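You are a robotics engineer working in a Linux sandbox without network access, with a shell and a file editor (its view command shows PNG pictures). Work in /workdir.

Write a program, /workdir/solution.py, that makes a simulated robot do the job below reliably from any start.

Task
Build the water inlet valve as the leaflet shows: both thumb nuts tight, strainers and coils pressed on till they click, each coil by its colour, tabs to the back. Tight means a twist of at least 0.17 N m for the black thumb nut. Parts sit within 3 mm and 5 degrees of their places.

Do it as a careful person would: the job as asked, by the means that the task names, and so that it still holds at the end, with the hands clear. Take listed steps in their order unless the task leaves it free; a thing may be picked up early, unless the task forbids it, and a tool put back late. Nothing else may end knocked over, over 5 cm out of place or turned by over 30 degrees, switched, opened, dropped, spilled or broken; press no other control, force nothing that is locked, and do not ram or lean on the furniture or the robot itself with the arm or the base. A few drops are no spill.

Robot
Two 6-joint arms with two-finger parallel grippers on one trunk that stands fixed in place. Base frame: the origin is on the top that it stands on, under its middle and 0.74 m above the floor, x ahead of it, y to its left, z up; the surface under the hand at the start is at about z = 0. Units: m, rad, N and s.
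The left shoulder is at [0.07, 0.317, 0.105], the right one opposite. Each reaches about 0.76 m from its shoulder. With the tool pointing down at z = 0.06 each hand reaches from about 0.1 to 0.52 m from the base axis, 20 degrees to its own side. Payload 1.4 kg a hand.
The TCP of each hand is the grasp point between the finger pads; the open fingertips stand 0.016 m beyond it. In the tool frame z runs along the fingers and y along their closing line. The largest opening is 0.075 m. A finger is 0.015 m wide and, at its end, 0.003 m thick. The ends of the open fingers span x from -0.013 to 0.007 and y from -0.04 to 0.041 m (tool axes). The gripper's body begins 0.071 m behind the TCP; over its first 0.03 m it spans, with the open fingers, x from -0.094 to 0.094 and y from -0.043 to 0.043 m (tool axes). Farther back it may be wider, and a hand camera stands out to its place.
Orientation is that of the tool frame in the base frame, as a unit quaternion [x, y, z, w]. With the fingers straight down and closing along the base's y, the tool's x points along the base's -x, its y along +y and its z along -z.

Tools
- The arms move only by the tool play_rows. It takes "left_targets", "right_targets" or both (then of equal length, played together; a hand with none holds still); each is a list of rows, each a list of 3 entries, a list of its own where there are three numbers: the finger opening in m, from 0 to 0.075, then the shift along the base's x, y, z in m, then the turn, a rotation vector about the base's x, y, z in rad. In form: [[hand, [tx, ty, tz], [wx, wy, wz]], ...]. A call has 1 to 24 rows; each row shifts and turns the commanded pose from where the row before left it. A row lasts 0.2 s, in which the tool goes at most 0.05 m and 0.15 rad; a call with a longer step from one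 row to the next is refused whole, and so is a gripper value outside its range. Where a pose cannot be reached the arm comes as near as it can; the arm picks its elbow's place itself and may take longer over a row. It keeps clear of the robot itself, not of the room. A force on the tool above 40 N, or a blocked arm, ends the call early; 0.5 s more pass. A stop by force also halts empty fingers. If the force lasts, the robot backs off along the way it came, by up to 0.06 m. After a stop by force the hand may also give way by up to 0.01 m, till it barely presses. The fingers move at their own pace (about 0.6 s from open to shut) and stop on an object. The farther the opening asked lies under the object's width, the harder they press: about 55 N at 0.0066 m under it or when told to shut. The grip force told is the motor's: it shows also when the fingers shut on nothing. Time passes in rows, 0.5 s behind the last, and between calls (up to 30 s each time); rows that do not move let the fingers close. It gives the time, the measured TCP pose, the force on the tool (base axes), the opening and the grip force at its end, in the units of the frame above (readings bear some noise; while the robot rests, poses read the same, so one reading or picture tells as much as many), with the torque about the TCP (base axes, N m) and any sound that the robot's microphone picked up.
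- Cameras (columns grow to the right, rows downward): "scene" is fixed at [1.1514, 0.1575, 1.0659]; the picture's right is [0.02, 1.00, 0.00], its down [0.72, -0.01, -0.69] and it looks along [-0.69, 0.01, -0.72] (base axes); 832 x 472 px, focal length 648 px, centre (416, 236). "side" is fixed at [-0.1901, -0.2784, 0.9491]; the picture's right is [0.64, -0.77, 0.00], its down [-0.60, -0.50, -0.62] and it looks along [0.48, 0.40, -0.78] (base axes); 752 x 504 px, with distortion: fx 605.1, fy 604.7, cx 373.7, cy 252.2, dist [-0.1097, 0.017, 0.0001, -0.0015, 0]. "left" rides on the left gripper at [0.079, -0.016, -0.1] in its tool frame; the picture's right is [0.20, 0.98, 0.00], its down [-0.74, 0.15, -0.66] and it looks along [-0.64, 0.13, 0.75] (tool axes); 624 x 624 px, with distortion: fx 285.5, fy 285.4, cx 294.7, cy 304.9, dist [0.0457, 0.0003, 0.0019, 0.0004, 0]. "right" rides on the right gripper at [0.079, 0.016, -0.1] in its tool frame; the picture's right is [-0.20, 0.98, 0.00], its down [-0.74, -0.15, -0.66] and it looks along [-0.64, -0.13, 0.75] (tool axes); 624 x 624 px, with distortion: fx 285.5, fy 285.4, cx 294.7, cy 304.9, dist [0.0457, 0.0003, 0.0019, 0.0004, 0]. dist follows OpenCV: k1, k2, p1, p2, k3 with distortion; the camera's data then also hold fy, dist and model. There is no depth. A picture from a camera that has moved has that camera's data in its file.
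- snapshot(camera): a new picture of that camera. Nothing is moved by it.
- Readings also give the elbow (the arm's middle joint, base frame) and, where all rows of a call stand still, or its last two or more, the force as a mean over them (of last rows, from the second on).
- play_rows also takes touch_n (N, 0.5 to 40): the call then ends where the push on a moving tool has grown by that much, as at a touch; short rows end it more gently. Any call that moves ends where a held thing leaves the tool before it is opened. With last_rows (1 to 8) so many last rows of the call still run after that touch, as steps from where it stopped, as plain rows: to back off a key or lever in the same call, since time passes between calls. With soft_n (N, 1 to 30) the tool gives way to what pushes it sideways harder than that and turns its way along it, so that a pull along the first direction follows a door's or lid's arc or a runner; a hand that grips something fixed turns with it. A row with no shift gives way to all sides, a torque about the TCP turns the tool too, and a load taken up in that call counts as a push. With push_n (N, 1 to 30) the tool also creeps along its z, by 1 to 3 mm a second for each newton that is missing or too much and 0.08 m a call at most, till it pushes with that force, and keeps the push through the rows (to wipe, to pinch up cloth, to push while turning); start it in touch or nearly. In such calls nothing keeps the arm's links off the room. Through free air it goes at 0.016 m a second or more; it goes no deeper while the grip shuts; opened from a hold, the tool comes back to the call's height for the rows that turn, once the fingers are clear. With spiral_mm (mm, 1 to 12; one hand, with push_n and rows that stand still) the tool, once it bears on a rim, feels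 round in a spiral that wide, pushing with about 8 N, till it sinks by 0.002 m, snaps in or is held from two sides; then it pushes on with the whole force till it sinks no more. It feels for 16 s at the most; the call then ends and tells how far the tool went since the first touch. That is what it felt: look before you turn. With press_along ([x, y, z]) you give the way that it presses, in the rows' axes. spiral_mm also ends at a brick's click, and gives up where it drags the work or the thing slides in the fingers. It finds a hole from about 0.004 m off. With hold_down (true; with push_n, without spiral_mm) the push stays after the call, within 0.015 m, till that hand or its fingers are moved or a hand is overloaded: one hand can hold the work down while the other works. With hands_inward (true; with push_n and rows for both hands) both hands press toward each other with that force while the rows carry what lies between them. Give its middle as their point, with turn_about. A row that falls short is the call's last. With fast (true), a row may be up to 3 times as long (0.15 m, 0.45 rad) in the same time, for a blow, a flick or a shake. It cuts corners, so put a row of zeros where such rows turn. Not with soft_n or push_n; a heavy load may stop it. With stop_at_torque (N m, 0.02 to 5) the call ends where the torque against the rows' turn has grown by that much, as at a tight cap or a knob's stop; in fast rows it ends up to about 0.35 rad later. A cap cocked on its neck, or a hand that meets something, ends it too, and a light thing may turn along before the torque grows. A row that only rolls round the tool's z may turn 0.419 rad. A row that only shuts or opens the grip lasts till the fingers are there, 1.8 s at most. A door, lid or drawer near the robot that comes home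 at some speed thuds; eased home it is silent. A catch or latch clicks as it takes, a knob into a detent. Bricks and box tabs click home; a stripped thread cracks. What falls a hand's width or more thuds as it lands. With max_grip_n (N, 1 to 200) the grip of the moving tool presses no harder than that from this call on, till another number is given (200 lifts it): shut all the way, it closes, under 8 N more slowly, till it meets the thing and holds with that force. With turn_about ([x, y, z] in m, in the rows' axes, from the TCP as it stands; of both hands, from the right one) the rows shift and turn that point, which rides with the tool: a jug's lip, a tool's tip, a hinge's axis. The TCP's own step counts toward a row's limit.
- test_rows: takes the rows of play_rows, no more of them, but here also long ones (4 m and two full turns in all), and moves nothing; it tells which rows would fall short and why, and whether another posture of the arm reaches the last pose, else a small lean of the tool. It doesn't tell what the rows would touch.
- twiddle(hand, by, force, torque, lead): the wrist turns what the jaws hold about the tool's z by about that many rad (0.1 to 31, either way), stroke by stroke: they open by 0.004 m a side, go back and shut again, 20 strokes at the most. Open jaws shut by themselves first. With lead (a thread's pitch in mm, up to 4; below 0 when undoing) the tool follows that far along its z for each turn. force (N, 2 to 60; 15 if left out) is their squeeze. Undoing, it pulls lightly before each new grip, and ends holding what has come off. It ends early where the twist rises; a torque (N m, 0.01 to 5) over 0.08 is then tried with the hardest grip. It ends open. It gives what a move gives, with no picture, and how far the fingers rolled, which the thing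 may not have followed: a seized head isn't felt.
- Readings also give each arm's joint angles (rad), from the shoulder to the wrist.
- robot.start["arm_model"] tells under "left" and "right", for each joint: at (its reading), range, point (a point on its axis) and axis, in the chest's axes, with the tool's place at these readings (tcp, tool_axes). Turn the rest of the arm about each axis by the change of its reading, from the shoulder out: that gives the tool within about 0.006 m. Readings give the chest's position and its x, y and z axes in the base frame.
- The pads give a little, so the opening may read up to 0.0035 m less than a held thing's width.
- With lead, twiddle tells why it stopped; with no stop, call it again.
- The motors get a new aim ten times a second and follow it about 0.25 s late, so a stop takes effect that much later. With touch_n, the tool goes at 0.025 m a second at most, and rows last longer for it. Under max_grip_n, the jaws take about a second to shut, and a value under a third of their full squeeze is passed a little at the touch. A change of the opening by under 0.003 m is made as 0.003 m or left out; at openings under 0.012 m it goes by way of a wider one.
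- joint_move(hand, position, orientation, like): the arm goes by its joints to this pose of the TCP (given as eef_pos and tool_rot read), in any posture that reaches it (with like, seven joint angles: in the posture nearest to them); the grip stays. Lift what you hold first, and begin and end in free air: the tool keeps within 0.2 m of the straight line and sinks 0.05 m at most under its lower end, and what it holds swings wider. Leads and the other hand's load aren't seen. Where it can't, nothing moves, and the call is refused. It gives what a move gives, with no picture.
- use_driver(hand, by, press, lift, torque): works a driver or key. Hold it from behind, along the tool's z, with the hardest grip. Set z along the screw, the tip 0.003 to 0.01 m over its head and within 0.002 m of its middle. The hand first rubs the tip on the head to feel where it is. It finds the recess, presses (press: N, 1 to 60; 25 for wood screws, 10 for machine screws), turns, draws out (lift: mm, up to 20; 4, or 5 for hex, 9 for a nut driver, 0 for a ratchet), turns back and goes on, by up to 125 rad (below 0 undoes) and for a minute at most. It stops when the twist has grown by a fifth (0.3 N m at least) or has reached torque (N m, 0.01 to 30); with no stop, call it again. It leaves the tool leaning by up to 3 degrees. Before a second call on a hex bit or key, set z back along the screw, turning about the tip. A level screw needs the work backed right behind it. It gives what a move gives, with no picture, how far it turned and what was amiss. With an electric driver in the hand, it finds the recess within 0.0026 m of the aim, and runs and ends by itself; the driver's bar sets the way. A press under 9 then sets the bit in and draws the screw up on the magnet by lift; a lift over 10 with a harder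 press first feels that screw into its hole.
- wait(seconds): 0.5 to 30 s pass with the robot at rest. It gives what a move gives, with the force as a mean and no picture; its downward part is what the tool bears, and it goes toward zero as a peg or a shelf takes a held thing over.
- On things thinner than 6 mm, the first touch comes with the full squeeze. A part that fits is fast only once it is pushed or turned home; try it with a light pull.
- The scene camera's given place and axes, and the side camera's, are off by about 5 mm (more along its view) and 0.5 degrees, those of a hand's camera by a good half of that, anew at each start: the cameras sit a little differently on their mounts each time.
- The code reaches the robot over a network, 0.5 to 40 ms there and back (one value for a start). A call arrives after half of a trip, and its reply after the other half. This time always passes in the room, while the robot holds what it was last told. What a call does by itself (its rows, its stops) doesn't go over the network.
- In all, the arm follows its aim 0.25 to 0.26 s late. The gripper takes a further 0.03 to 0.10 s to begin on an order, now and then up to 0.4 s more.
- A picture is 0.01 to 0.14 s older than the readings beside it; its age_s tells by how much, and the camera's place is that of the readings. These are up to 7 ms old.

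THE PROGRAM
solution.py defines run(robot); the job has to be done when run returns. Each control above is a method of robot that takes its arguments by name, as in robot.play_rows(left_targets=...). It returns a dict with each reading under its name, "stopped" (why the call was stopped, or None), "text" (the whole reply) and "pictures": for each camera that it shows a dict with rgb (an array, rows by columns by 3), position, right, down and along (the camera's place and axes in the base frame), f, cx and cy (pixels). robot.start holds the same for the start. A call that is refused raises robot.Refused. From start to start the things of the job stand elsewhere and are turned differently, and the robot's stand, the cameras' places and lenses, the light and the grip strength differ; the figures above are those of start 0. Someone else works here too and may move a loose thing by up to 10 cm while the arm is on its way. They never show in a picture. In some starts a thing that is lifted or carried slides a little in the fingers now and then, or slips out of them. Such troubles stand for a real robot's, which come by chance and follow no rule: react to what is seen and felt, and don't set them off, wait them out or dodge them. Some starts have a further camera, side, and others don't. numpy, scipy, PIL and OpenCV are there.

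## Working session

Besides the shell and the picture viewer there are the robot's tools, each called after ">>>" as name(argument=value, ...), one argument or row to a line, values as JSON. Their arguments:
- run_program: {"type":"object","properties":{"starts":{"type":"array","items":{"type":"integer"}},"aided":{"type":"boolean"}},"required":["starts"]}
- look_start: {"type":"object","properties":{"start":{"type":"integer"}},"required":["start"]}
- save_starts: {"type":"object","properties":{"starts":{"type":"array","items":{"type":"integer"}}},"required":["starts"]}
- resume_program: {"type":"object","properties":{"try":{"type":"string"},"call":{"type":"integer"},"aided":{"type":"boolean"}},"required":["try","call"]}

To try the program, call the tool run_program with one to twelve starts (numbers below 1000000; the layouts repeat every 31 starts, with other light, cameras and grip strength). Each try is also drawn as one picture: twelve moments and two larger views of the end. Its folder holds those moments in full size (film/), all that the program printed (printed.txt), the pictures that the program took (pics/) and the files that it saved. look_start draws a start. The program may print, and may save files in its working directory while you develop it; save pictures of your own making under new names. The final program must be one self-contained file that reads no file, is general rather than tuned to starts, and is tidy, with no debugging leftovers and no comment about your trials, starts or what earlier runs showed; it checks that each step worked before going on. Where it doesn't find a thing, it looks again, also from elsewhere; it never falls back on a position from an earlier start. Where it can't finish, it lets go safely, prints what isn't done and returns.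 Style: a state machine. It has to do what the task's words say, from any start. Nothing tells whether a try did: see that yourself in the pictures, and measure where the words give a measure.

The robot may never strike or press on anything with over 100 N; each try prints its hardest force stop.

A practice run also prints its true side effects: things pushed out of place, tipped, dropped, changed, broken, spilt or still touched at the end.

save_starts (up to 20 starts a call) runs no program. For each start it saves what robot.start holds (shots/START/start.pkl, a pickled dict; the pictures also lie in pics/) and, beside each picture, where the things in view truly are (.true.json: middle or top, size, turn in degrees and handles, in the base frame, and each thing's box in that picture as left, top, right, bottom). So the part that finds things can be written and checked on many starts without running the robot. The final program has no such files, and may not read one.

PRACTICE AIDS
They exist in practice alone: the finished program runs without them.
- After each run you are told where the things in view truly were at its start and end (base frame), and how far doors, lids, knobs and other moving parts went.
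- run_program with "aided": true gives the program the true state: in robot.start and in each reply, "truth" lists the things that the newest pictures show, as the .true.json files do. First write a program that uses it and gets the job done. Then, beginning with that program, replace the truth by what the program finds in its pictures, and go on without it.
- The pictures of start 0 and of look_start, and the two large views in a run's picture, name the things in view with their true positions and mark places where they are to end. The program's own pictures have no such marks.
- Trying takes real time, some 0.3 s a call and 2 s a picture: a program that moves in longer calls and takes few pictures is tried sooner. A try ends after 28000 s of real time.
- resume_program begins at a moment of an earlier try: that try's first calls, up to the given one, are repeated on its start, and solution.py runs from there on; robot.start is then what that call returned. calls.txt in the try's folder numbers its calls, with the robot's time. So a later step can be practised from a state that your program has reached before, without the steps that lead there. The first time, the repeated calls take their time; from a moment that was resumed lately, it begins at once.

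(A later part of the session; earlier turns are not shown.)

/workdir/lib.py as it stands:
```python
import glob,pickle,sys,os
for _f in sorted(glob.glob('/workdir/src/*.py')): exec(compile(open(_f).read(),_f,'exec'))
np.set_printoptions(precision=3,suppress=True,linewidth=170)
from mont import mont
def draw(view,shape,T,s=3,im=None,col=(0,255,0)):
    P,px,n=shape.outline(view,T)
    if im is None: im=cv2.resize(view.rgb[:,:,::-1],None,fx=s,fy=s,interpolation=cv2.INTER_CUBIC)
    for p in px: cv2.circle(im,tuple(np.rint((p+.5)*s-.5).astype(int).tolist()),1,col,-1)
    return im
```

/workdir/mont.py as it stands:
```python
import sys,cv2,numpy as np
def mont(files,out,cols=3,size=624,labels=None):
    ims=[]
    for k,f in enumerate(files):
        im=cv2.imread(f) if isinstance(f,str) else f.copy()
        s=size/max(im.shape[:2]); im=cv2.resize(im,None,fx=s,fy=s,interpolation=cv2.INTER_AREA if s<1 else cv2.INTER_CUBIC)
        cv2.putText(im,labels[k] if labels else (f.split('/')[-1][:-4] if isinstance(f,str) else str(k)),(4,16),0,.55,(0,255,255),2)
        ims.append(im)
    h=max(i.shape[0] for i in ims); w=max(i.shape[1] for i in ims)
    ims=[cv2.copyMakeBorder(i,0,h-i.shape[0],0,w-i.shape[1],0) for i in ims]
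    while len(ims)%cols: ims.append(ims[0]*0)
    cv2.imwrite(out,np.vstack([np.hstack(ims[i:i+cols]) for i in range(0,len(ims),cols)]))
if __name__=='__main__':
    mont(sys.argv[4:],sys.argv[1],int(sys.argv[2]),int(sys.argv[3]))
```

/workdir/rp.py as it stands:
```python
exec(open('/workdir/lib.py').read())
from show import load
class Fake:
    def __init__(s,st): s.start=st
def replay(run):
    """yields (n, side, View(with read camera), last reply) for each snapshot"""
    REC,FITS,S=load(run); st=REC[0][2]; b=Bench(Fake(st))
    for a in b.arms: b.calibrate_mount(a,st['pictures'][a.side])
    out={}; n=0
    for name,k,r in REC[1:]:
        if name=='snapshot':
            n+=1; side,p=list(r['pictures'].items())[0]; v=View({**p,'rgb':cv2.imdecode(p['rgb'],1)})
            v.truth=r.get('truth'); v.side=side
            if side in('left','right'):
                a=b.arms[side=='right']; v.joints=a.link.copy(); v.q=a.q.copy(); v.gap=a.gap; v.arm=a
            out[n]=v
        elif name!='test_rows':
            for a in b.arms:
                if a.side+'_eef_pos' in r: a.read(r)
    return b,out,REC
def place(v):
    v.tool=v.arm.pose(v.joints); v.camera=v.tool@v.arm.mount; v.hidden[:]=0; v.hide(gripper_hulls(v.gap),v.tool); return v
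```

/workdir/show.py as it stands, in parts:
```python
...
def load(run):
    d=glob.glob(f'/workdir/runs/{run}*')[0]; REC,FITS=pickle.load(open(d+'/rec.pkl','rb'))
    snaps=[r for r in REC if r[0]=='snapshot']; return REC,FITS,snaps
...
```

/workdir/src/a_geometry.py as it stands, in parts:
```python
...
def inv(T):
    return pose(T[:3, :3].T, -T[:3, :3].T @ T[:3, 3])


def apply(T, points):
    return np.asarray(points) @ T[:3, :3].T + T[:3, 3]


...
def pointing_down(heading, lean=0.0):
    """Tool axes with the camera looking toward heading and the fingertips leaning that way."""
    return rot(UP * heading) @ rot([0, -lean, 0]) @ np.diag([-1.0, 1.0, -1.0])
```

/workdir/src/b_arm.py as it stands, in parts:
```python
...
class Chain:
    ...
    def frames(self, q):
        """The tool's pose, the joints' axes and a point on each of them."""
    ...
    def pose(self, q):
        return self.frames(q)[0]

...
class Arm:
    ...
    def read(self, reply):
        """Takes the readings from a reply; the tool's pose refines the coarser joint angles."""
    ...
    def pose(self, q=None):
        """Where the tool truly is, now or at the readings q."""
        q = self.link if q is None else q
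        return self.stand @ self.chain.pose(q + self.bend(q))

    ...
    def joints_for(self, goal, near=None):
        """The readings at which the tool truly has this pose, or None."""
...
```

View /workdir/runs/012_start23/film.png

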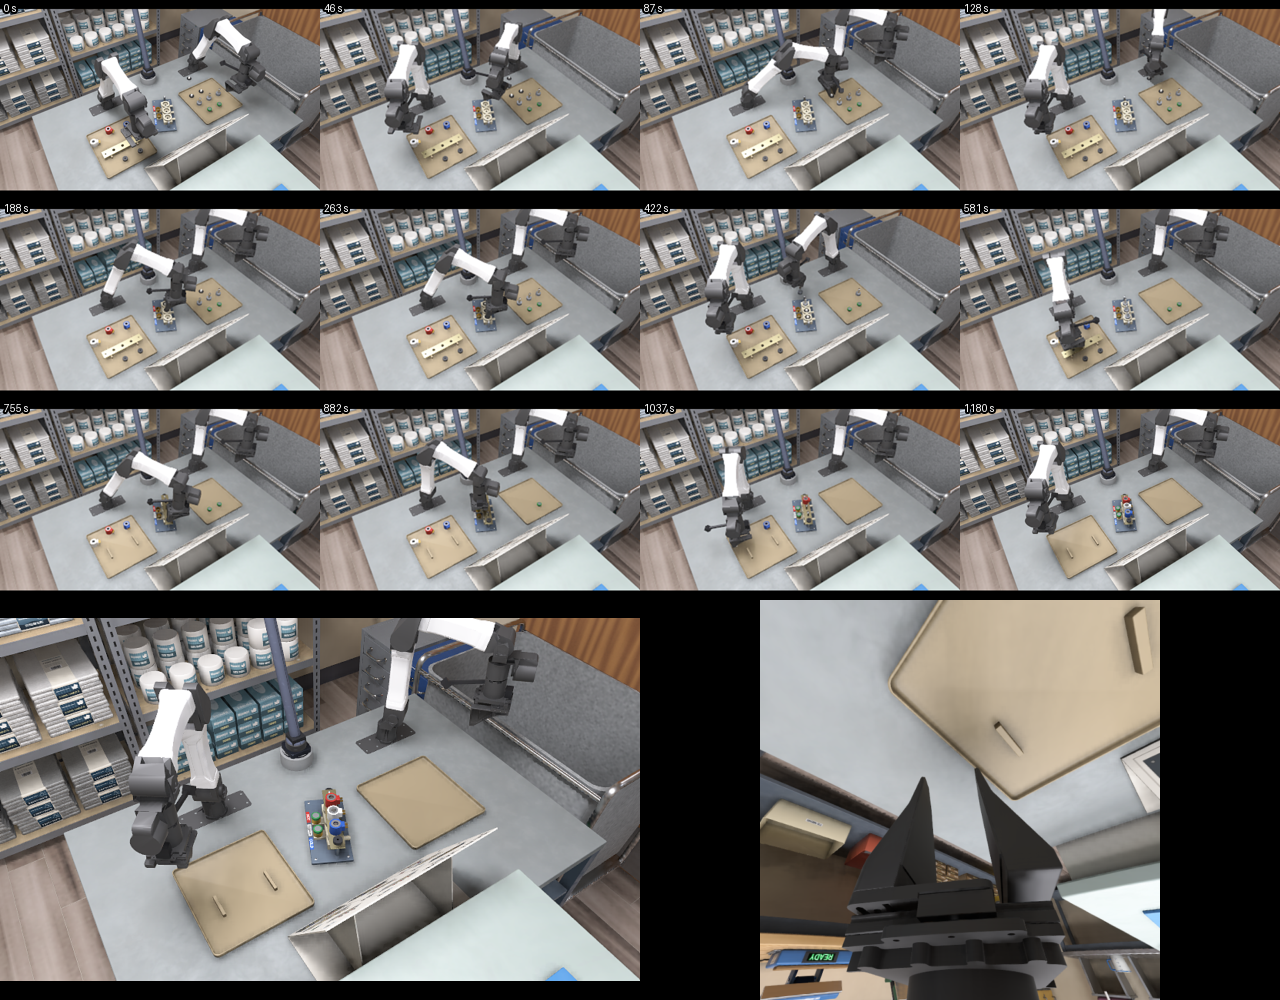

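```bash
cd /workdir && grep -v "fit#.*valve\|truth valve\|^ held" runs/012_start23/log.txt | awk '/===== guide tube at \+0/{f=1} f' | grep -v "settle True" | cut -c1-330 | tail -n +12
```

```text
   fit#57 guide tube q=0.54 n=66 at [147.01   0.91  19.55] tilt 1.4 moved [ 0.02 -0.38  0.21] [-0.08  0.57 -0.01]
 gap 0.0107 held [ 1.84 -0.33 39.28]
   fit#58 guide tube q=0.79 n=66 at [306.82 -61.6   51.88] tilt 0.0 moved [-0.04 -0.03  0.02] [-0.05  0.06 -0.  ]
   fit#59 guide tube q=0.81 n=66 at [308.84 -59.2   45.17] tilt 0.2 moved [-0.05 -0.05  0.03] [-0.06  0.05 -0.  ]
 ENTER depth 1.1 off [-0.52 -0.3 ] F [-2.2 -3.3  0.9]
   fit#60 guide tube q=0.79 n=66 at [308.57 -59.96  41.16] tilt 0.9 moved [0.04 0.02 0.01] [-0.01 -0.07  0.  ]
 at touch [-0.51 -0.29 -0.76]
   truth guide tube [ 0.13 13.42 66.  ] yaw -135.0 tilt 0
   truth guide tube [-45.49  13.42  60.  ] yaw -120.0 tilt 0
 corrected [-0.78 -0.63 -0.  ]
   fit#61 guide tube q=0.81 n=66 at [309.28 -59.19  44.53] tilt 0.2 moved [ 0.06  0.13 -0.3 ] [ 0.05  0.06 -0.  ]
 ENTER depth 1.8 off [-0.46 -0.28] F [-2.1 -2.6  1.1]
 lowered short 0.9 [-0.32 -0.19] F [3.1 2.6 2.9]
 bear 3 [-0.4  -0.33  0.69] tilt 0.5 F [2.  0.6 5.1]
   fit#62 guide tube q=0.63 n=120 at [308.   -61.23  35.88] tilt 0.9 moved [-0.33 -0.4   0.57] [-0.6   0.26 -0.  ]
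 CHECK [-0.11 14.49 35.57]
   truth guide tube [ 0.13 13.42 60.  ] yaw -135.0 tilt 0
   truth guide tube [-45.49  13.42  60.  ] yaw -120.0 tilt 0
===== guide tube at +46 mm call 315 t 483.2
 grasp left direct False at [348.89 276.38   4.  ] heading 90 lean 0 cost 0.01
   fit#63 guide tube q=0.76 n=120 at [349.36 278.84   2.1 ] tilt 0.5 moved [ 0.92  0.1  -1.9 ] [-0.23  0.48  0.  ]
   fit#64 guide tube q=0.76 n=118 at [349.78 277.52   1.17] tilt 0.9 moved [ 0.14  0.14 -0.93] [ 0.1   0.43 -0.  ]
   fit#65 guide tube q=0.68 n=63 at [349.06 278.06  22.75] tilt 1.6 moved [0.11 0.14 0.07] [-0.33  0.28  0.01]
 gap 0.0106 held [-0.67  0.16 38.95]
   fit#66 guide tube q=0.63 n=63 at [151.3    1.93  27.23] tilt 0.3 moved [ 0.02 -0.08 -0.04] [-0.03  0.02  0.  ]
 staged [150.64   1.18   0.31]
 grasp right direct True at [150.64   1.18   0.31] heading 240 lean 0.0 cost 0.00
   fit#67 guide tube q=0.09 n=121 at [151.04  16.11   0.25] tilt 0.0 moved [ 1.01  0.22 -0.06] [-0.01  0.02  0.  ]
NOT THERE [{'name': 'guide tube', 'centre': [0.161, 0.062, 0.023], 'size': [0.029, 0.029, 0.046], 'yaw': -164.0, 'tilt': 0, 'foot_top_z': [0.0, 0.046]}, {'name': 'guide tube', 'centre': [0.296, -0.061, 0.06], 'size': [0.029, 0.029, 0.046], 'yaw': -161.0, 'tilt': 0, 'foot_top_z': [0.037, 0.083]}, {'name': 'guide tube', 'centre': 
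   fit#68 guide tube q=0.67 n=119 at [171.64  62.51  -0.61] tilt 0.5 moved [-0.08  0.11 -0.61] [-0.46  0.18 -0.  ]
   fit#69 guide tube q=0.66 n=118 at [173.79  62.56  -0.97] tilt 0.7 moved [ 0.11  0.42 -0.36] [-0.15  0.09 -0.  ]
   fit#70 guide tube q=0.55 n=66 at [173.18  62.02  18.84] tilt 1.5 moved [-0.01 -0.04  0.28] [ 0.11  0.57 -0.01]
 gap 0.0107 held [ 0.17  0.07 39.55]
   fit#71 guide tube q=0.78 n=65 at [347.74 -81.19  51.94] tilt 0.2 moved [ 0.08 -0.22  0.15] [-0.14 -0.13 -0.  ]
   fit#72 guide tube q=0.79 n=65 at [350.74 -79.44  44.88] tilt 0.3 moved [ 0.16 -0.02  0.05] [ 0.02 -0.15  0.  ]
 ENTER depth 2.6 off [-0.89 -0.58] F [-2.7 -2.3  0.7]
 lowered short 0.0 [-0.47 -0.17] F [4.9 5.2 3.1]
 bear 3 [-0.61 -0.33 -0.36] tilt 0.5 F [-0.4 -0.8  3.2]
   fit#73 guide tube q=0.66 n=119 at [350.06 -82.01  35.04] tilt 1.0 moved [-0.12 -0.71 -0.08] [-0.72  0.33 -0.  ]
 CHECK [46.22 14.31 34.92]
   truth guide tube [45.75 13.41 60.  ] yaw -149.0 tilt 0
   truth guide tube [ 0.13 13.42 60.  ] yaw -135.0 tilt 0
   truth guide tube [-45.49  13.42  60.  ] yaw -120.0 tilt 0
===== clamp plate at +0 mm call 376 t 572.5
 grasp right direct True at [ 361.12 -354.12   16.  ] heading 0 lean 0.0 cost 0.19
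   fit#74 clamp plate q=0.86 n=155 at [ 369.47 -351.52   14.92] tilt 0.1 moved [-0.53 -1.17 -1.08] [ 0.08 -0.06  0.49]
   fit#75 clamp plate q=0.81 n=187 at [ 369.5  -353.41   15.14] tilt 0.7 moved [-0.08  0.05  0.22] [-0.21 -0.59 -0.33]
   fit#76 clamp plate q=0.85 n=148 at [ 366.87 -352.71   32.38] tilt 0.8 moved [ 0.21 -0.59 -0.31] [-0.05 -0.57  0.18]
 gap 0.0378 held [ 0.12 -0.06 11.71]
   fit#77 clamp plate q=0.79 n=148 at [306.82 -62.43  84.81] tilt 1.1 moved [ 0.12 -0.06 -0.11] [-0.05  0.05  0.02]
   fit#78 clamp plate q=0.71 n=148 at [310.76 -61.68  84.41] tilt 0.9 moved [-0.    0.02 -0.17] [-0.07  0.12  0.07]
 ENTER depth 5.2 off [-0.92 -0.13] F [-1.3  0.1 -0.1]
 lowered short 14.6 [-2.25 -1.76] F [-2.1 -0.6 10.6]
 bear 3 [-2.85 -1.71 14.23] tilt 1.0 F [1.5 2.4 8.4]
   fit#79 clamp plate q=0.27 n=190 at [310.49 -61.72  53.3 ] tilt 3.5 moved [-0.1  -0.57  3.01] [2.16 2.82 0.9 ]
 CHECK [ 0.2  14.51 52.01]
   truth clamp plate [-0.79 10.74 66.  ] yaw 180.0 tilt 23
===== thumb nut at -88 mm call 407 t 619.9
 grasp right direct True at [ 429.6  -295.82    4.5 ] heading 90 lean 0.0 cost 0.01
   fit#80 thumb nut q=0.69 n=67 at [ 434.53 -290.21    2.65] tilt 0.3 moved [ 0.93 -0.43 -1.85] [-0.11  0.22 -0.  ]
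   fit#81 thumb nut q=0.69 n=67 at [ 435.27 -291.51    2.31] tilt 0.6 moved [ 0.4  -0.23 -0.35] [-0.16  0.35 -0.  ]
   fit#82 thumb nut q=0.75 n=42 at [ 433.33 -291.81   22.1 ] tilt 1.6 moved [-0.32 -0.08  0.01] [-0.18  0.31  0.  ]
 gap 0.0238 held [ 1.   -0.12 19.87]
   fit#83 thumb nut q=0.84 n=42 at [233.12 -21.93  70.13] tilt 1.0 moved [-0.04  0.    0.  ] [-0.03  0.01  0.  ]
   settle False calls=20 from [-1.99  0.2  -2.6 ] [ 0.38 -1.01  0.2 ] to [-0.1   0.15 -1.9 ] [ 0.04  0.55 -0.14]
   fit#84 thumb nut q=0.85 n=41 at [231.79 -21.85  69.4 ] tilt 1.1 moved [-0.   -0.02 -0.02] [-0.02  0.01 -0.  ]
   settle False calls=20 from [-0.8   0.48 -2.11] [-0.01  0.78  0.03] to [-0.46  0.39 -1.9 ] [0.15 0.57 0.01]
 ENTER depth -4.2 off [ 0.61 -0.34] F [-3.3 -5.8  3.1]
 foot [ 0.59 -0.36  4.16] F [ 1.1 -0.6  6. ]
   fit#85 thumb nut q=0.84 n=42 at [231.24 -21.82  69.  ] tilt 1.0 moved [-0.02 -0.03  0.03] [-0.01  0.   -0.  ]
 foot [ 0.59 -0.36  4.16]
   truth black thumb nut [-87.07  14.28  76.  ] yaw 0.0 tilt 1
   [466 t=712.1] twiddle {'hand': 'right', 'by': 31, 'force': 20, 'torque': 0.22, 'lead': 0.8} the grip shut on nothing ['fingers rolled: 1.745', 'strokes: 2', 'stopped: the grip shut on nothing']
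 foot [-12.16   8.53  -0.16] gap 0.0 F [2.1 3.4 3. ] q6 1.4656794150372194
   fit#87 thumb nut q=0.14 n=67 at [229.65 -22.07  52.48] tilt 1.4 moved [-0.15 -0.15 -0.85] [0.54 0.42 0.01]
 CHECK [-88.06  14.79  52.15]
===== thumb nut at +88 mm call 472 t 717.0
 grasp right direct True at [ 427.6  -375.79    4.5 ] heading 75 lean 0.0 cost 0.01
   fit#88 thumb nut q=0.84 n=67 at [ 434.81 -370.06    3.05] tilt 0.2 moved [ 1.05 -0.51 -1.45] [-0.03  0.23  0.  ]
   fit#89 thumb nut q=0.77 n=67 at [ 434.71 -371.85    2.91] tilt 0.7 moved [ 0.06 -0.25 -0.14] [-0.09  0.43  0.  ]
   fit#90 thumb nut q=0.79 n=42 at [ 434.1  -371.92   19.77] tilt 1.8 moved [ 0.25 -0.13 -0.33] [ 0.06  0.26 -0.  ]
 gap 0.0233 held [ 0.14 -0.09 20.25]
   fit#91 thumb nut q=0.76 n=42 at [ 388.14 -104.64   75.25] tilt 0.1 moved [-0.03 -0.    0.03] [-0.01 -0.01 -0.  ]
   fit#92 thumb nut q=0.82 n=42 at [ 388.7  -100.46   68.12] tilt 0.7 moved [0.01 0.07 0.12] [ 0.02 -0.04  0.  ]
 ENTER depth 2.2 off [-0.28 -0.54] F [-4.3 -1.8 -0.2]
 foot [-0.19 -0.48 -2.98] F [-2.9 -1.4  2.7]
   fit#93 thumb nut q=0.79 n=42 at [ 388.42 -100.64   62.89] tilt 0.8 moved [0.02 0.07 0.12] [ 0.02 -0.04  0.  ]
 foot [-0.19 -0.48 -2.98]
   truth black thumb nut [88.23 12.99 71.  ] yaw 15.0 tilt 1
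   [503 t=784.4] twiddle {'hand': 'right', 'by': 31, 'force': 20, 'torque': 0.22, 'lead': 0.8} the arm has no room for the strokes ['fingers rolled: 2.321', 'strokes: 5', 'stopped: the arm has no room for the strokes']
 foot [  0.07  -3.24 -14.52] gap 0.0238 F [6.5 3.8 2.3] q6 2.0496800747560884
   truth black thumb nut [87.8  13.89 66.  ] yaw -107.0 tilt 0
   fit#95 thumb nut q=0.66 n=67 at [389.54 -98.55  57.71] tilt 1.0 moved [0.11 0.47 4.52] [-0.28 -0.46 -0.01]
 CHECK [87.83 15.55 57.51]
   truth black thumb nut [87.8  13.89 66.  ] yaw -108.0 tilt 0
===== strainer at -23 mm call 509 t 789.9
 grasp left direct False at [415.74 149.67   4.  ] heading 60 lean 0 cost 0.02
   fit#96 strainer q=0.78 n=81 at [416.65 153.5    2.36] tilt 0.6 moved [ 0.8  -0.26 -1.64] [ 0.12  0.56 -0.  ]
   fit#97 strainer q=0.72 n=80 at [416.   150.82   1.32] tilt 0.8 moved [ 0.89 -0.1  -1.03] [ 0.08  0.2  -0.  ]
   fit#98 strainer q=0.80 n=51 at [415.43 150.49  19.71] tilt 1.9 moved [ 0.09  0.07 -0.17] [ 0.23  0.23 -0.  ]
 gap 0.0232 held [ 0.31  0.29 26.7 ]
   fit#99 strainer q=0.74 n=51 at [150.76   1.02  26.49] tilt 0.3 moved [ 0.   -0.   -0.04] [ 0.02 -0.   -0.  ]
 staged [150.39   1.87   1.06]
 grasp right direct True at [150.39   1.87   1.06] heading 210 lean 0.0 cost 0.00
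   fit#100 strainer q=0.88 n=80 at [146.33   1.99   1.1 ] tilt 0.3 moved [0.12 0.1  0.04] [-0.26  0.11  0.  ]
   fit#101 strainer q=0.83 n=80 at [146.26   2.87   0.86] tilt 0.2 moved [ 0.11  0.14 -0.24] [ 0.07 -0.02 -0.  ]
   fit#102 strainer q=0.93 n=51 at [146.53   2.38  20.54] tilt 0.7 moved [ 0.03 -0.01 -0.1 ] [ 0.05  0.23 -0.  ]
 gap 0.0232 held [ 0.39 -0.07 26.27]
   fit#103 strainer q=0.77 n=51 at [270.26 -89.32  43.37] tilt 0.3 moved [ 0.06 -0.08  0.03] [ 0.06  0.1  -0.  ]
   fit#104 strainer q=0.75 n=51 at [272.03 -87.89  36.06] tilt 0.4 moved [ 0.14 -0.13  0.09] [ 0.1   0.18 -0.  ]
 ENTER depth 1.9 off [-0.7  -0.65] F [-2.  -0.8  0.7]
 lowered short 1.2 [ 0.21 -0.03] F [2.  1.2 2.7]
 bear 5 [ 0.09 -0.44  0.64] tilt 0.5 F [1.4 1.  9. ]
 bear 10 [ 0.32 -0.81  0.1 ] tilt 0.5 F [ 1.5  1.6 14.9]
 bear 15 [ 0.7  -0.72 -0.85] tilt 0.4 F [ 0.3  0.6 18.1]
 bear 20 [ 0.11 -1.75 -1.96] tilt 0.6 F [-1.  -0.1 22.8]
 bear 25 [-1.   -2.89 -5.11] tilt 1.3 F [ 1.2  1.  28. ]
 bear 30 [-1.01 -3.06 -5.52] tilt 1.4 F [ 0.2 -0.3 32.4]
   [571 t=880.0] play_rows {} None ['heard: snap']
   fit#105 strainer q=0.83 n=81 at [270.49 -88.44  24.58] tilt 1.1 moved [-0.75 -0.12  0.01] [0.25 0.64 0.01]
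 CHECK [-23.62 -28.65  25.01]
===== strainer at +23 mm call 573 t 882.4
 grasp left direct False at [417.5  219.65   4.  ] heading 75 lean 0 cost 0.00
   fit#106 strainer q=0.83 n=80 at [417.84 223.04   2.22] tilt 0.6 moved [ 0.71  0.03 -1.78] [-0.02  0.62  0.  ]
   fit#107 strainer q=0.77 n=80 at [417.78 221.     1.75] tilt 1.0 moved [ 0.09 -0.11 -0.48] [-0.12  0.37  0.  ]
   fit#108 strainer q=0.88 n=52 at [416.65 220.98  20.59] tilt 1.9 moved [-0.01  0.11 -0.19] [ 0.22  0.22 -0.01]
 gap 0.023 held [ 0.34  0.1  27.23]
   fit#109 strainer q=0.73 n=51 at [150.53   2.76  26.09] tilt 0.3 moved [-0.03 -0.05 -0.04] [ 0.04  0.   -0.  ]
 staged [150.76   1.82   1.3 ]
 grasp right direct True at [150.76   1.82   1.3 ] heading 225 lean 0.0 cost 0.00
   fit#110 strainer q=0.86 n=81 at [146.93   1.65   1.13] tilt 0.2 moved [-0.08  0.08 -0.18] [-0.21  0.05 -0.  ]
   fit#111 strainer q=0.80 n=80 at [147.15   2.42   0.85] tilt 0.1 moved [-0.03  0.25 -0.28] [ 0.12  0.06 -0.  ]
   fit#112 strainer q=0.92 n=50 at [146.24   0.1   21.39] tilt 0.8 moved [ 0.21  0.24 -0.06] [-0.06  0.11 -0.  ]
 gap 0.0232 held [ 0.66 -0.17 26.35]
   fit#113 strainer q=0.78 n=50 at [ 310.23 -110.18   42.45] tilt 0.3 moved [ 0.13 -0.08 -0.07] [ 0.06  0.12 -0.  ]
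   fit#114 strainer q=0.78 n=50 at [ 312.28 -107.08   36.68] tilt 0.9 moved [ 0.05 -0.08 -0.03] [ 0.08  0.15 -0.  ]
 ENTER depth 3.9 off [-0.67 -0.23] F [-3.  -1.4  1.2]
 lowered short 1.0 [0.03 0.08] F [1.8 1.2 2.1]
 bear 5 [-0.02 -0.79  0.32] tilt 0.9 F [0.3 0.9 7.7]
 bear 10 [ 0.26 -1.25  0.04] tilt 0.9 F [ 0.4  0.2 12.4]
   [633 t=969.6] play_rows {} None ['heard: snap']
 bear 15 [ 1.05 -1.14 -1.26] tilt 0.9 F [ 0.5  1.7 16.7]
 bear 20 [ 0.72 -1.49 -1.81] tilt 1.0 F [ 1.4  1.1 23.1]
 bear 25 [-1.06 -2.84 -4.87] tilt 1.7 F [ 1.   0.2 26.1]
 bear 30 [-1.41 -3.25 -6.22] tilt 1.9 F [ 0.   1.2 32.8]
   fit#115 strainer q=0.82 n=80 at [ 312.06 -108.56   24.7 ] tilt 1.1 moved [ 0.01 -0.11 -0.45] [0.07 0.77 0.  ]
 CHECK [ 23.07 -28.29  24.55]
===== red coil at -46 mm call 640 t 978.2
 grasp right direct True at [ 243.04 -371.51    4.5 ] heading 90 lean 0.0 cost 0.13
   fit#116 red coil q=0.85 n=142 at [ 250.03 -372.11    5.72] tilt 0.8 moved [-1.14 -1.14  1.22] [-0.7   0.28  0.99]
   fit#117 red coil q=0.90 n=140 at [ 250.37 -372.96    5.26] tilt 1.2 moved [ 0.39  0.28 -0.46] [-0.37  0.24 -0.11]
   fit#118 red coil q=0.90 n=111 at [ 251.09 -373.42   28.44] tilt 1.4 moved [ 0.1  -0.04  0.21] [-0.12  0.01  0.14]
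 gap 0.031 held [ 0.31 -0.31 30.39]
   fit#119 red coil q=0.88 n=111 at [270.46 -41.08  90.42] tilt 0.3 moved [ 0.01 -0.02  0.09] [ 0.05 -0.08 -0.01]
   fit#120 red coil q=0.87 n=111 at [268.68 -40.28  81.76] tilt 0.5 moved [-0.   -0.    0.08] [ 0.09 -0.05  0.1 ]
 ENTER depth 1.9 off [-0.39 -0.05] F [-1.6 -0.9  0.6]
 lowered short 4.1 [-0.1   0.04] F [2.3 2.7 4.3]
 bear 5 [-0.28 -0.2   3.61] tilt 0.4 F [1.2 3.4 9.1]
 bear 10 [-0.45 -0.35  3.3 ] tilt 0.5 F [ 0.2  1.5 12.8]
   [669 t=1017.7] play_rows {} None ['heard: snap']
 bear 15 [-0.22 -0.07  1.99] tilt 0.5 F [ 1.6  2.9 17.8]
 bear 20 [-0.43 -0.26  1.33] tilt 0.6 F [ 0.7  2.2 22.9]
 bear 25 [-1.32 -1.4  -0.21] tilt 0.9 F [-0.5  0.9 27.8]
 bear 30 [-1.5  -1.63 -3.34] tilt 1.3 F [ 2.9  4.4 33.8]
   fit#121 red coil q=0.85 n=145 at [268.31 -41.12  55.7 ] tilt 0.5 moved [-0.49 -0.44  3.43] [ 0.25  0.34 -0.41]
 CHECK [-46.2   14.35  56.42]
===== white coil at +0 mm call 676 t 1026.2
 grasp right direct True at [ 272.45 -463.32    4.5 ] heading 90 lean 0.0 cost 0.26
   fit#122 white coil q=0.88 n=146 at [ 282.27 -464.65    5.85] tilt 0.8 moved [-0.41 -1.07  1.35] [-0.8   0.02  0.02]
   fit#123 white coil q=0.77 n=140 at [ 281.43 -466.26    5.91] tilt 1.5 moved [ 0.01 -0.01  0.07] [-0.68  0.29  0.29]
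   fit#124 white coil q=0.84 n=109 at [ 280.32 -465.23   26.02] tilt 1.3 moved [ 0.21  0.29 -0.22] [ 0.09 -0.25  0.85]
 gap 0.031 held [-0.8  -0.08 30.09]
   fit#125 white coil q=0.83 n=109 at [310.   -63.93  89.21] tilt 0.4 moved [-0.01 -0.01  0.09] [-0.    0.01  0.14]
   fit#126 white coil q=0.83 n=109 at [310.6  -62.89  84.99] tilt 1.0 moved [-0.01  0.06  0.2 ] [ 0.22 -0.13  0.11]
 ENTER depth 1.2 off [-0.48 -0.  ] F [-1.2  1.2  2.1]
   fit#127 white coil q=0.82 n=109 at [309.99 -62.29  81.04] tilt 0.7 moved [-0.01  0.05  0.19] [ 0.22 -0.12  0.11]
 at touch [-0.65 -0.38 -0.2 ]
 corrected [-0.73 -0.49 -0.  ]
   fit#128 white coil q=0.82 n=109 at [310.29 -61.91  84.04] tilt 0.2 moved [0.06 0.12 0.05] [ 0.23 -0.14  0.15]
 ENTER depth 4.7 off [-0.37 -0.5 ] F [-1.9 -0.3  1. ]
 lowered short 2.4 [0.02 0.15] F [3.2 3.9 4.5]
 bear 5 [-0.08  0.08  1.96] tilt 0.4 F [1.3 1.3 7.7]
 bear 10 [-0.13  0.03  1.58] tilt 0.3 F [ 0.6  1.7 11.1]
   [722 t=1084.0] play_rows {} None ['heard: snap']
 bear 15 [-0.01  0.29  0.21] tilt 0.3 F [-0.2  0.9 18.4]
 bear 20 [-1.48 -1.2  -1.48] tilt 0.2 F [ 3.1  5.  24.6]
 bear 25 [-1.44 -1.16 -2.33] tilt 0.3 F [ 1.7  3.3 28.9]
 bear 30 [-1.8  -1.46 -5.02] tilt 0.7 F [ 1.2  2.9 32.1]
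   fit#129 white coil q=0.91 n=141 at [309.49 -61.78  56.13] tilt 0.6 moved [-0.26 -0.14  1.83] [-0.76  0.34 -1.56]
 CHECK [-0.16 14.76 54.84]
===== blue coil at +46 mm call 729 t 1092.8
 grasp right direct True at [ 265.45 -279.7     4.5 ] heading 90 lean 0.0 cost 0.02
   fit#130 blue coil q=0.87 n=145 at [ 270.29 -278.6     5.19] tilt 0.4 moved [-0.83 -0.04  0.69] [-0.24  0.32 -0.77]
   fit#131 blue coil q=0.86 n=140 at [ 271.   -278.54    5.15] tilt 0.3 moved [ 0.02 -0.27 -0.04] [-0.06 -0.23  2.08]
   fit#132 blue coil q=0.90 n=109 at [ 270.6  -278.31   27.31] tilt 0.6 moved [ 0.25 -0.12  0.23] [-0.07  0.02 -0.53]
 gap 0.031 held [ 0.11 -0.23 29.53]
   fit#133 blue coil q=0.89 n=109 at [351.79 -85.62  87.22] tilt 0.6 moved [ 0.04 -0.01 -0.42] [-0.45  0.25 -0.06]
   fit#134 blue coil q=0.90 n=109 at [350.72 -82.96  84.53] tilt 0.6 moved [ 0.03 -0.02 -0.37] [-0.41  0.26  0.  ]
 ENTER depth -1.0 off [-0.03 -0.68] F [-3.  -3.   1.2]
   fit#135 blue coil q=0.89 n=109 at [351.67 -84.08  82.29] tilt 1.3 moved [ 0.   -0.03 -0.4 ] [-0.43  0.32 -0.03]
 at touch [ 0.12 -1.02  1.19]
 corrected [ 0.58 -0.45 -0.  ]
   fit#136 blue coil q=0.91 n=110 at [351.33 -83.43  84.48] tilt 0.5 moved [-0.2  -0.33  0.29] [-0.45  0.25  0.1 ]
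 ENTER depth 1.2 off [0.17 0.24] F [-0.9 -0.5  1.4]
   fit#137 blue coil q=0.88 n=109 at [350.56 -81.92  80.6 ] tilt 0.7 moved [-0.2  -0.34  0.34] [-0.41  0.26  0.07]
 at touch [ 0.19 -0.05 -1.16]
   [770 t=1160.2] play_rows {'push_n': 8, 'spiral_mm': 2.5} None ['the right tool went since the first touch: [0.0002, 0.0001, -0.0001]']
 SPIRAL [  1.91   0.08 -27.27]
 lowered short 0.5 [1.7  0.14] F [-1.7  1.4 14.3]
   [773 t=1163.1] play_rows {} None ['heard: snap']
 bear 5 [ 1.54  0.03 -0.83] tilt 0.9 F [-2.5 -0.5 19.3]
 bear 10 [ 1.27 -0.14 -1.63] tilt 0.8 F [-2.9  0.3 24.8]
 bear 15 [-0.04 -1.2  -5.75] tilt 0.1 F [-3.6 -1.2 28.3]
 bear 20 [-0.06 -1.18 -6.35] tilt 0.5 F [-5.8 -1.6 33.3]
 bear 25 [-0.21 -1.23 -6.72] tilt 0.8 F [-6.7 -2.1 38.1]
   [778 t=1169.8] play_rows {} stopped in row 3 (right hand): the force on the tool passed its limit at 44 N (the readings are from after the stop); the commanded pose is now the measured one ['stops so far: 1, the hardest at 44 N', 'stopped in row 3 (right hand): the force on the tool passed its limit at 44 N (the readings are 
 bear 30 [ 1.4   0.38 -0.47] tilt 0.2 F [0.2 1.  5.7]
   [779 t=1170.5] play_rows {} None ['stops so far: 1, the hardest at 44 N']
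   [780 t=1171.5] play_rows {} None ['stops so far: 1, the hardest at 44 N']
   [781 t=1174.0] play_rows {} None ['stops so far: 1, the hardest at 44 N']
   [782 t=1174.8] joint_move {'hand': 'right', 'position': [0.3379430866004164, -0.09076089601399809, 0.111605967552329], 'orientation': [-0.5151029644109998, 0.8564372973831473, 0.00015156869064967152, -0.03441029980954241]} None ['stops so far: 1, the hardest at 44 N']
   fit#139 blue coil q=0.87 n=141 at [351.21 -82.45  54.93] tilt 0.7 moved [-0.13  0.26  1.2 ] [-0.63  0.5  -0.08]
 CHECK [45.77 15.18 54.2 ]
   [784 t=1179.9] play_rows {} None ['stops so far: 1, the hardest at 44 N']
calls 784 pictures 139 t 1179.9 cpu 26.463138038
```

```bash
cd /workdir && cat > calls.py <<'E'
import sys
from show import *
REC,F,S=load(sys.argv[1]); n=0
for i,(nm,k,r) in enumerate(REC):
    if nm=='snapshot': n+=1
    if int(sys.argv[2])<=i<=int(sys.argv[3]):
        if nm=='snapshot': print(i,'snap',n,[(t['name'],t['centre'],t.get('yaw'),t.get('tilt')) for t in r.get('truth',[]) if len(sys.argv)>4 and sys.argv[4] in t['name']])
        elif nm!='test_rows':
            s=k.get('hand') or ('left' if 'left_targets' in k else 'right'); T=k.get(s+'_targets',[])
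            print(i,nm,len(T),round(T[-1][0],4) if T else '',np.round(sum(np.array(x[1]) for x in T)*1e3,1) if T else '',r['t'],r[s+'_eef_pos'],r[s+'_joint angles'],r[s+'_wrist_force'],r[s+'_ft_torque'],r[s+'_finger_gap'],r[s+'_gripper_force'],[l for l in r['text'].split('\n') if 'heard' in l or 'stopped' in l])
E
python calls.py 012_start23 562 573; python calls.py 012_start23 398 407; python calls.py 012_start23 500 508 nut; python show.py 012_start23 77,78,79,83,85,86,93,94,95 1.6 130,110,470,370
```

```text
562 play_rows 6 0.0 [-1.6 -1.1 -9.6] 868.3 [0.2602, -0.0976, 0.0576] [0.648, 0.216, 0.0, 1.866, 1.141, 1.566, 1.145] [-2.0, -0.8, 0.7] [-0.03, 0.02, 0.02] 0.0232 50.0 []
563 play_rows 6 0.0 [ 0.5  1.8 -3.1] 870.0 [0.2596, -0.0964, 0.0514] [0.651, 0.209, 0.0, 1.899, 1.098, 1.564, 1.141] [2.0, 1.2, 2.7] [-0.07, -0.01, 0.0] 0.0232 49.8 []
564 play_rows 4 0.0 [ -5.1  -8.1 -12.2] 871.4 [0.2603, -0.0975, 0.0507] [0.648, 0.209, 0.0, 1.899, 1.1, 1.567, 1.141] [1.4, 1.0, 9.0] [-0.05, -0.04, 0.0] 0.0232 49.6 []
565 play_rows 4 0.0 [-0.4 -6.1 -8.7] 872.7 [0.2604, -0.0978, 0.0502] [0.648, 0.211, 0.0, 1.899, 1.098, 1.569, 1.141] [1.5, 1.6, 14.9] [-0.04, -0.07, -0.03] 0.0232 50.1 []
566 play_rows 4 0.0 [-1.1 -5.4 -8.4] 874.1 [0.2607, -0.0977, 0.0492] [0.649, 0.211, 0.0, 1.902, 1.094, 1.571, 1.141] [0.3, 0.6, 18.1] [0.17, -0.25, -0.07] 0.0232 50.1 []
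567 play_rows 4 0.0 [-1.5 -5.3 -8.6] 875.4 [0.2604, -0.0988, 0.0482] [0.648, 0.213, 0.0, 1.906, 1.093, 1.573, 1.141] [-1.0, -0.1, 22.8] [0.26, -0.45, -0.07] 0.0232 50.2 []
568 play_rows 4 0.0 [-1.7 -6.1 -8.3] 876.8 [0.2593, -0.0996, 0.0452] [0.648, 0.222, 0.0, 1.909, 1.093, 1.574, 1.141] [1.2, 1.0, 28.0] [0.36, -0.5, -0.09] 0.0232 50.0 []
569 play_rows 4 0.0 [ -1.4  -5.1 -10.1] 878.1 [0.2592, -0.0996, 0.0448] [0.649, 0.223, 0.0, 1.909, 1.093, 1.574, 1.141] [0.2, -0.3, 32.4] [0.5, -0.49, -0.14] 0.0232 50.2 []
570 play_rows 2 0.0 [10.8 32.9 52.4] 879.1 [0.2604, -0.0972, 0.0501] [0.648, 0.211, 0.0, 1.902, 1.094, 1.566, 1.141] [-2.3, -1.2, 3.2] [0.03, -0.2, -0.02] 0.0232 49.5 []
571 play_rows 1 0.0295 [0. 0. 0.] 880.0 [0.2601, -0.0974, 0.0504] [0.646, 0.209, 0.0, 1.901, 1.096, 1.564, 1.14] [-0.6, -0.5, 2.0] [0.05, 0.03, 0.02] 0.0292 0.1 ['heard: snap']
572 play_rows 9 0.0295 [ 0.8  3.  34.5] 882.4 [0.2596, -0.0967, 0.0757] [0.649, 0.194, 0.0, 1.819, 1.204, 1.562, 1.14] [1.9, 0.3, -1.3] [0.04, 0.0, -0.01] 0.0292 0.0 []
573 snap 105 []
398 play_rows 3 0.0 [ 0.1 -0.1 -0.1] 609.5 [0.301, -0.0737, 0.0936] [0.885, 0.213, 0.0, 1.716, 1.241, 1.571, -1.761] [1.3, 1.2, -0.7] [-0.03, -0.03, 0.0] 0.0378 50.1 []
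399 play_rows 1 0.0 [0. 0. 0.] 610.2 [0.3009, -0.0737, 0.0935] [0.885, 0.213, 0.0, 1.716, 1.241, 1.571, -1.761] [0.6, 1.5, -0.3] [-0.05, 0.0, -0.03] 0.0378 50.0 []
400 snap 78 []
401 play_rows 6 0.0 [ -0.7  -0.5 -11. ] 612.1 [0.3, -0.0734, 0.086] [0.887, 0.236, 0.0, 1.714, 1.243, 1.567, -1.759] [-1.3, 0.1, -0.1] [-0.03, -0.01, 0.01] 0.0378 50.0 []
402 play_rows 9 0.0 [  0.7   0.8 -24.9] 614.5 [0.2985, -0.0748, 0.0734] [0.888, 0.213, 0.0, 1.794, 1.159, 1.571, -1.758] [-2.1, -0.6, 10.6] [0.22, 0.07, 0.04] 0.0378 49.8 []
403 play_rows 4 0.0 [-10.5  -7.5   1.6] 615.8 [0.2977, -0.0744, 0.0731] [0.89, 0.213, 0.0, 1.796, 1.161, 1.571, -1.759] [1.5, 2.4, 8.4] [0.11, 0.11, 0.02] 0.0378 50.1 []
404 play_rows 1 0.0 [ 6.9  6.4 13.9] 616.6 [0.2977, -0.074, 0.0734] [0.892, 0.211, 0.0, 1.796, 1.161, 1.571, -1.759] [1.4, 1.7, 3.6] [0.1, 0.03, 0.06] 0.0378 49.5 []
405 play_rows 1 0.043 [0. 0. 0.] 617.5 [0.2977, -0.0739, 0.0735] [0.892, 0.211, 0.0, 1.796, 1.159, 1.571, -1.759] [2.0, 1.8, 1.4] [-0.03, 0.01, 0.04] 0.0428 0.1 []
406 play_rows 9 0.043 [ 1.   0.1 25.6] 619.9 [0.2981, -0.0757, 0.0938] [0.888, 0.208, 0.0, 1.721, 1.25, 1.571, -1.759] [-1.4, 1.1, -1.2] [0.0, -0.04, 0.01] 0.0428 0.1 []
407 snap 79 []
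500 play_rows 6 0.0 [ -0.7  -0.6 -11.3] 754.6 [0.3758, -0.1083, 0.0855] [0.599, 0.595, 0.0, 1.216, 1.381, 1.569, -0.48] [-4.3, -1.8, -0.2] [-0.03, -0.01, 0.0] 0.0233 49.7 []
501 play_rows 4 0.0 [-3.4 -0.8 -7.6] 756.0 [0.3759, -0.1082, 0.0847] [0.6, 0.597, 0.0, 1.216, 1.381, 1.569, -0.48] [-2.9, -1.4, 2.7] [-0.04, -0.01, -0.01] 0.0233 50.4 []
502 snap 93 [('black thumb nut', [0.17, 0.008, 0.007], 129.0, 180), ('black thumb nut', [0.375, -0.1, 0.071], -11.0, 1)]
503 twiddle 0   784.4 [0.3779, -0.1102, 0.0701] [0.435, 0.419, 0.0, 1.532, 1.311, 1.578, 2.049] [6.5, 3.8, 2.3] [-0.04, -0.11, 0.02] 0.0238 18.1 ['stopped: the arm has no room for the strokes']
504 snap 94 [('black thumb nut', [0.17, 0.008, 0.007], 129.0, 180), ('black thumb nut', [0.375, -0.099, 0.066], -133.0, 0)]
505 play_rows 1 0.0238 [0. 0. 0.] 785.8 [0.378, -0.1094, 0.0698] [0.435, 0.417, 0.0, 1.534, 1.309, 1.573, 2.049] [4.8, 2.3, 1.7] [0.07, -0.07, 0.05] 0.0244 2.4 []
506 play_rows 1 0.0365 [0. 0. 0.] 786.7 [0.3779, -0.1092, 0.0698] [0.436, 0.417, 0.0, 1.534, 1.307, 1.573, 2.051] [6.1, 3.0, 1.6] [-0.06, 0.04, 0.06] 0.0364 0.0 []
507 play_rows 9 0.0365 [-0.2  1.9 30.3] 789.1 [0.3775, -0.108, 0.0988] [0.44, 0.4, 0.0, 1.445, 1.405, 1.573, 2.051] [-0.2, 0.0, -2.2] [-0.01, -0.06, 0.07] 0.0364 0.1 []
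508 joint_move 0   789.9 [0.3779, -0.1084, 0.0986] [0.438, 0.4, 0.0, 1.445, 1.405, 1.573, 2.051] [-0.2, -0.3, -0.6] [-0.02, 0.0, -0.02] 0.0364 0.1 []
```

View /workdir/v/s.png

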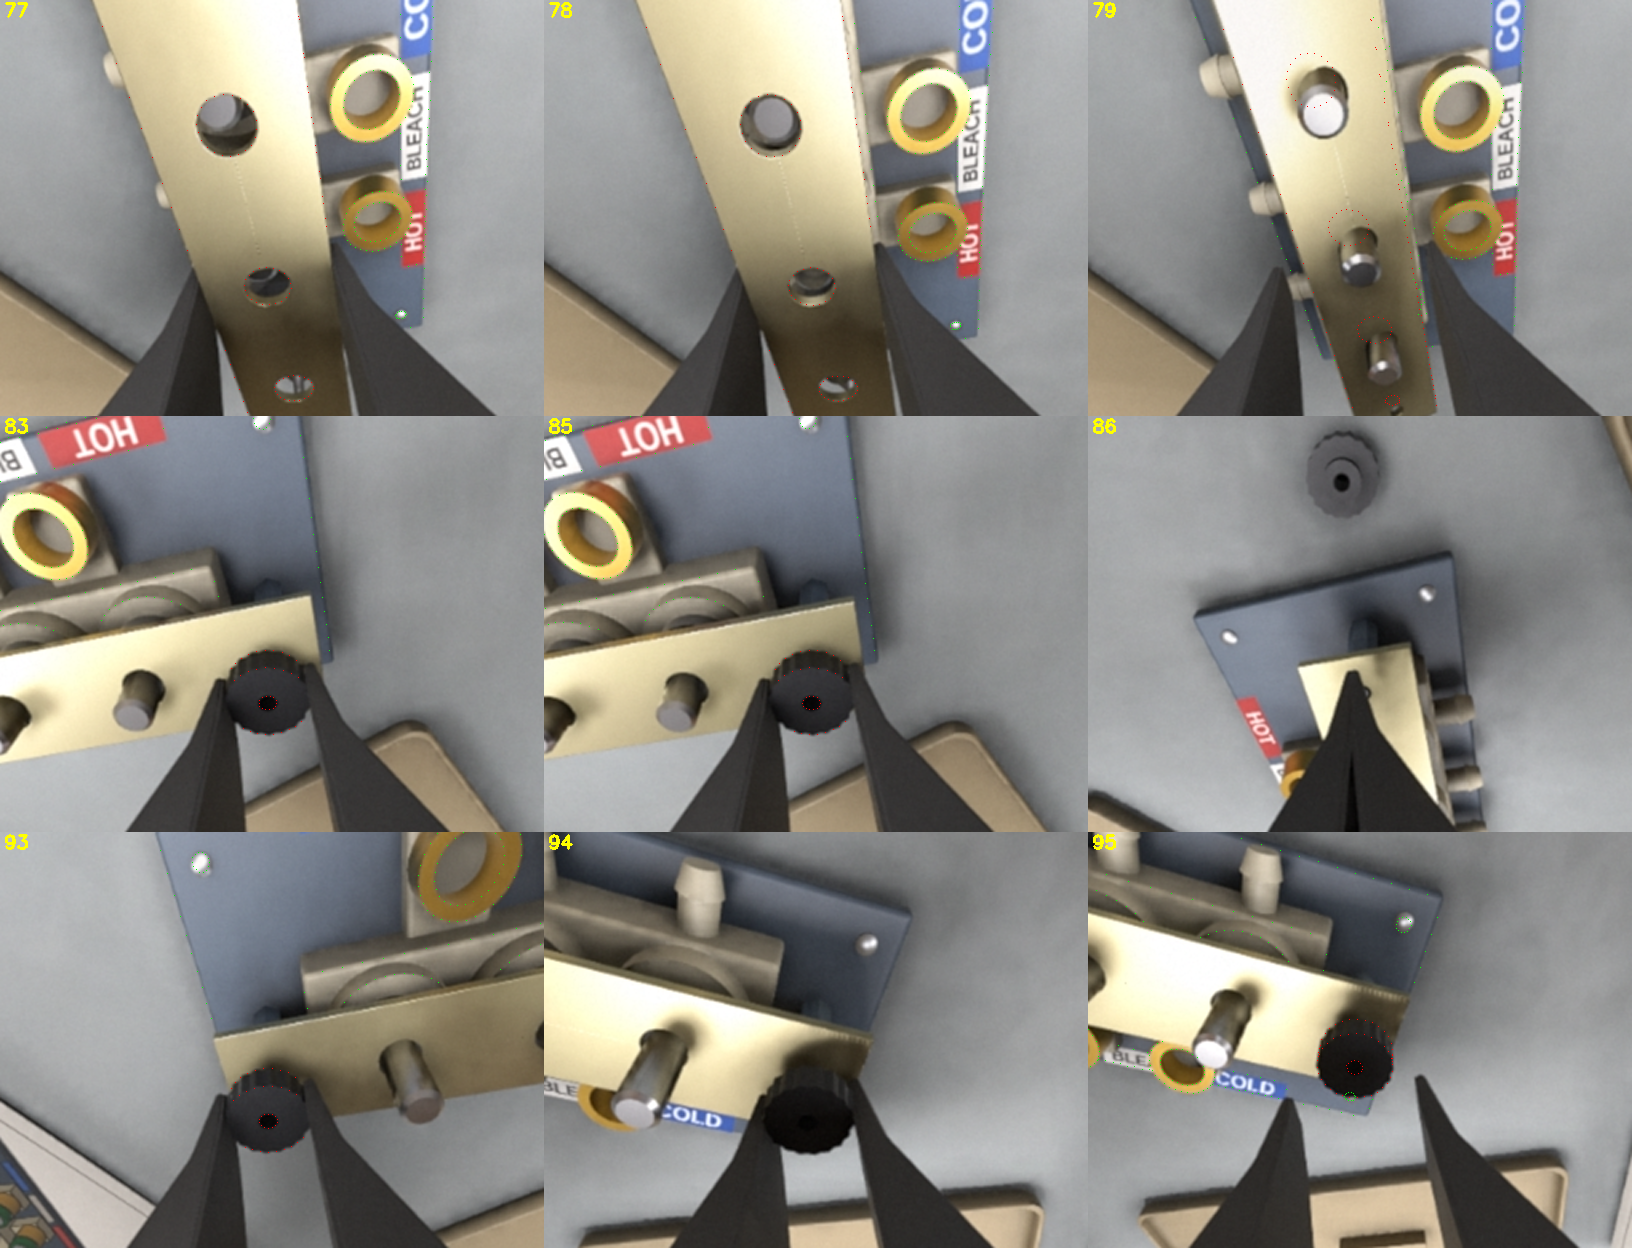

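```bash
cd /workdir && cat > t26.py <<'E'
exec(open('rp.py').read())
b,V,REC=replay('012_start23'); a=b.arms[1]
T,ax,pt=a.chain.frames(a.chain.rest); print(apply(inv(T),pt)*1e3); print(ax@T[:3,:3]); print(a.chain.low,a.chain.high)
print(REC[503][2]['text'][:1800])
for r,z in((.25,.075),(.3,.075),(.37,.075),(.37,.085),(.40,.075)):
    print(r,z,end=': ')
    for h in np.arange(-2,2.1,.5):
        q=a.joints_for(pose(pointing_down(h),a.base+[r,0,z])); print(f'{q[5]:.2f}/{a.chain.high[3]-q[3]:.2f}',end=' ')
    print()
E
python t26.py; ls runs/012_start23; sed -n 498,506p runs/012_start23/calls.txt | cut -c1-200
```

```text
[[ 336.734   -6.881   64.102]
 [ 317.095   -6.204   23.032]
 [ 207.11    -2.328 -217.019]
 [ -43.988    0.82  -240.302]
 [ -83.541    0.54  -166.246]
 [ -44.051    0.076 -131.   ]]
[[ 0.009  0.01  -1.   ]
 [ 0.012  1.     0.011]
 [ 0.012  1.     0.011]
 [ 0.012  1.     0.011]
 [ 1.    -0.012 -0.   ]
 [ 0.     0.     1.   ]]
[-2.583 -1.536  0.035 -1.536  0.035 -2.059] [3.019 2.059 3.054 1.536 3.107 2.059]
t: 784.4
left_eef_pos: [0.2563, 0.4486, 0.1496]
left_tool_rot: [-0.308, 0.951, 0.01, 0.034]
left_wrist_force: [1.4, -0.3, -0.1]
left_ft_torque: [0.01, 0.08, -0.01]
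left_finger_gap: 0.0316
left_gripper_force: 0.1
left_joint angles: [-0.646, 0.007, 0.0, 1.712, 1.353, 1.567, -0.019]
left_elbow: [0.0771, 0.3129, 0.3688]
right_eef_pos: [0.3779, -0.1102, 0.0701]
right_tool_rot: [0.721, 0.69, -0.058, -0.016]
right_wrist_force: [6.5, 3.8, 2.3]
right_ft_torque: [-0.04, -0.11, 0.02]
right_finger_gap: 0.0238
right_gripper_force: 18.1
right_joint angles: [0.435, 0.419, 0.0, 1.532, 1.311, 1.578, 2.049]
right_elbow: [0.1752, -0.2462, 0.346]
chest position: [0.0001, 0.0, 0.1051]
chest axes: [[1.0, 0.0, 0.0], [0.0, 1.0, 0.0], [0.0, 0.0, 1.0]]
fingers rolled: 2.321
strokes: 5
stopped: the arm has no room for the strokes
0.25 0.075: 1.83/0.41 1.33/0.42 0.87/0.42 0.43/0.42 0.00/0.41 -0.43/0.42 -0.87/0.42 -1.33/0.42 -1.83/0.41 
0.3 0.075: 1.86/0.42 1.36/0.41 0.89/0.39 0.44/0.38 0.00/0.38 -0.44/0.38 -0.89/0.39 -1.36/0.41 -1.86/0.42 
0.37 0.075: 1.89/0.36 1.38/0.33 0.91/0.30 0.45/0.27 0.00/0.25 -0.45/0.27 -0.91/0.30 -1.38/0.33 -1.89/0.37 
0.37 0.085: 1.89/0.33 1.38/0.29 0.91/0.26 0.45/0.23 0.00/0.22 -0.45/0.23 -0.91/0.26 -1.38/0.29 -1.89/0.33 
0.4 0.075: 1.90/0.32 1.39/0.27 0.91/0.22 0.45/0.18 0.00/0.17 -0.45/0.18 -0.91/0.22 -1.39/0.28 -1.90/0.32 
calls.txt
film
film.png
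log.txt
pics
printed.txt
rec.pkl
solution.py
498 752.8 s play_rows
499 752.8 s snapshot
500 754.6 s play_rows
501 756.0 s play_rows
502 756.0 s snapshot
503 784.4 s twiddle
504 784.4 s snapshot
505 785.8 s play_rows
506 786.7 s play_rows
```

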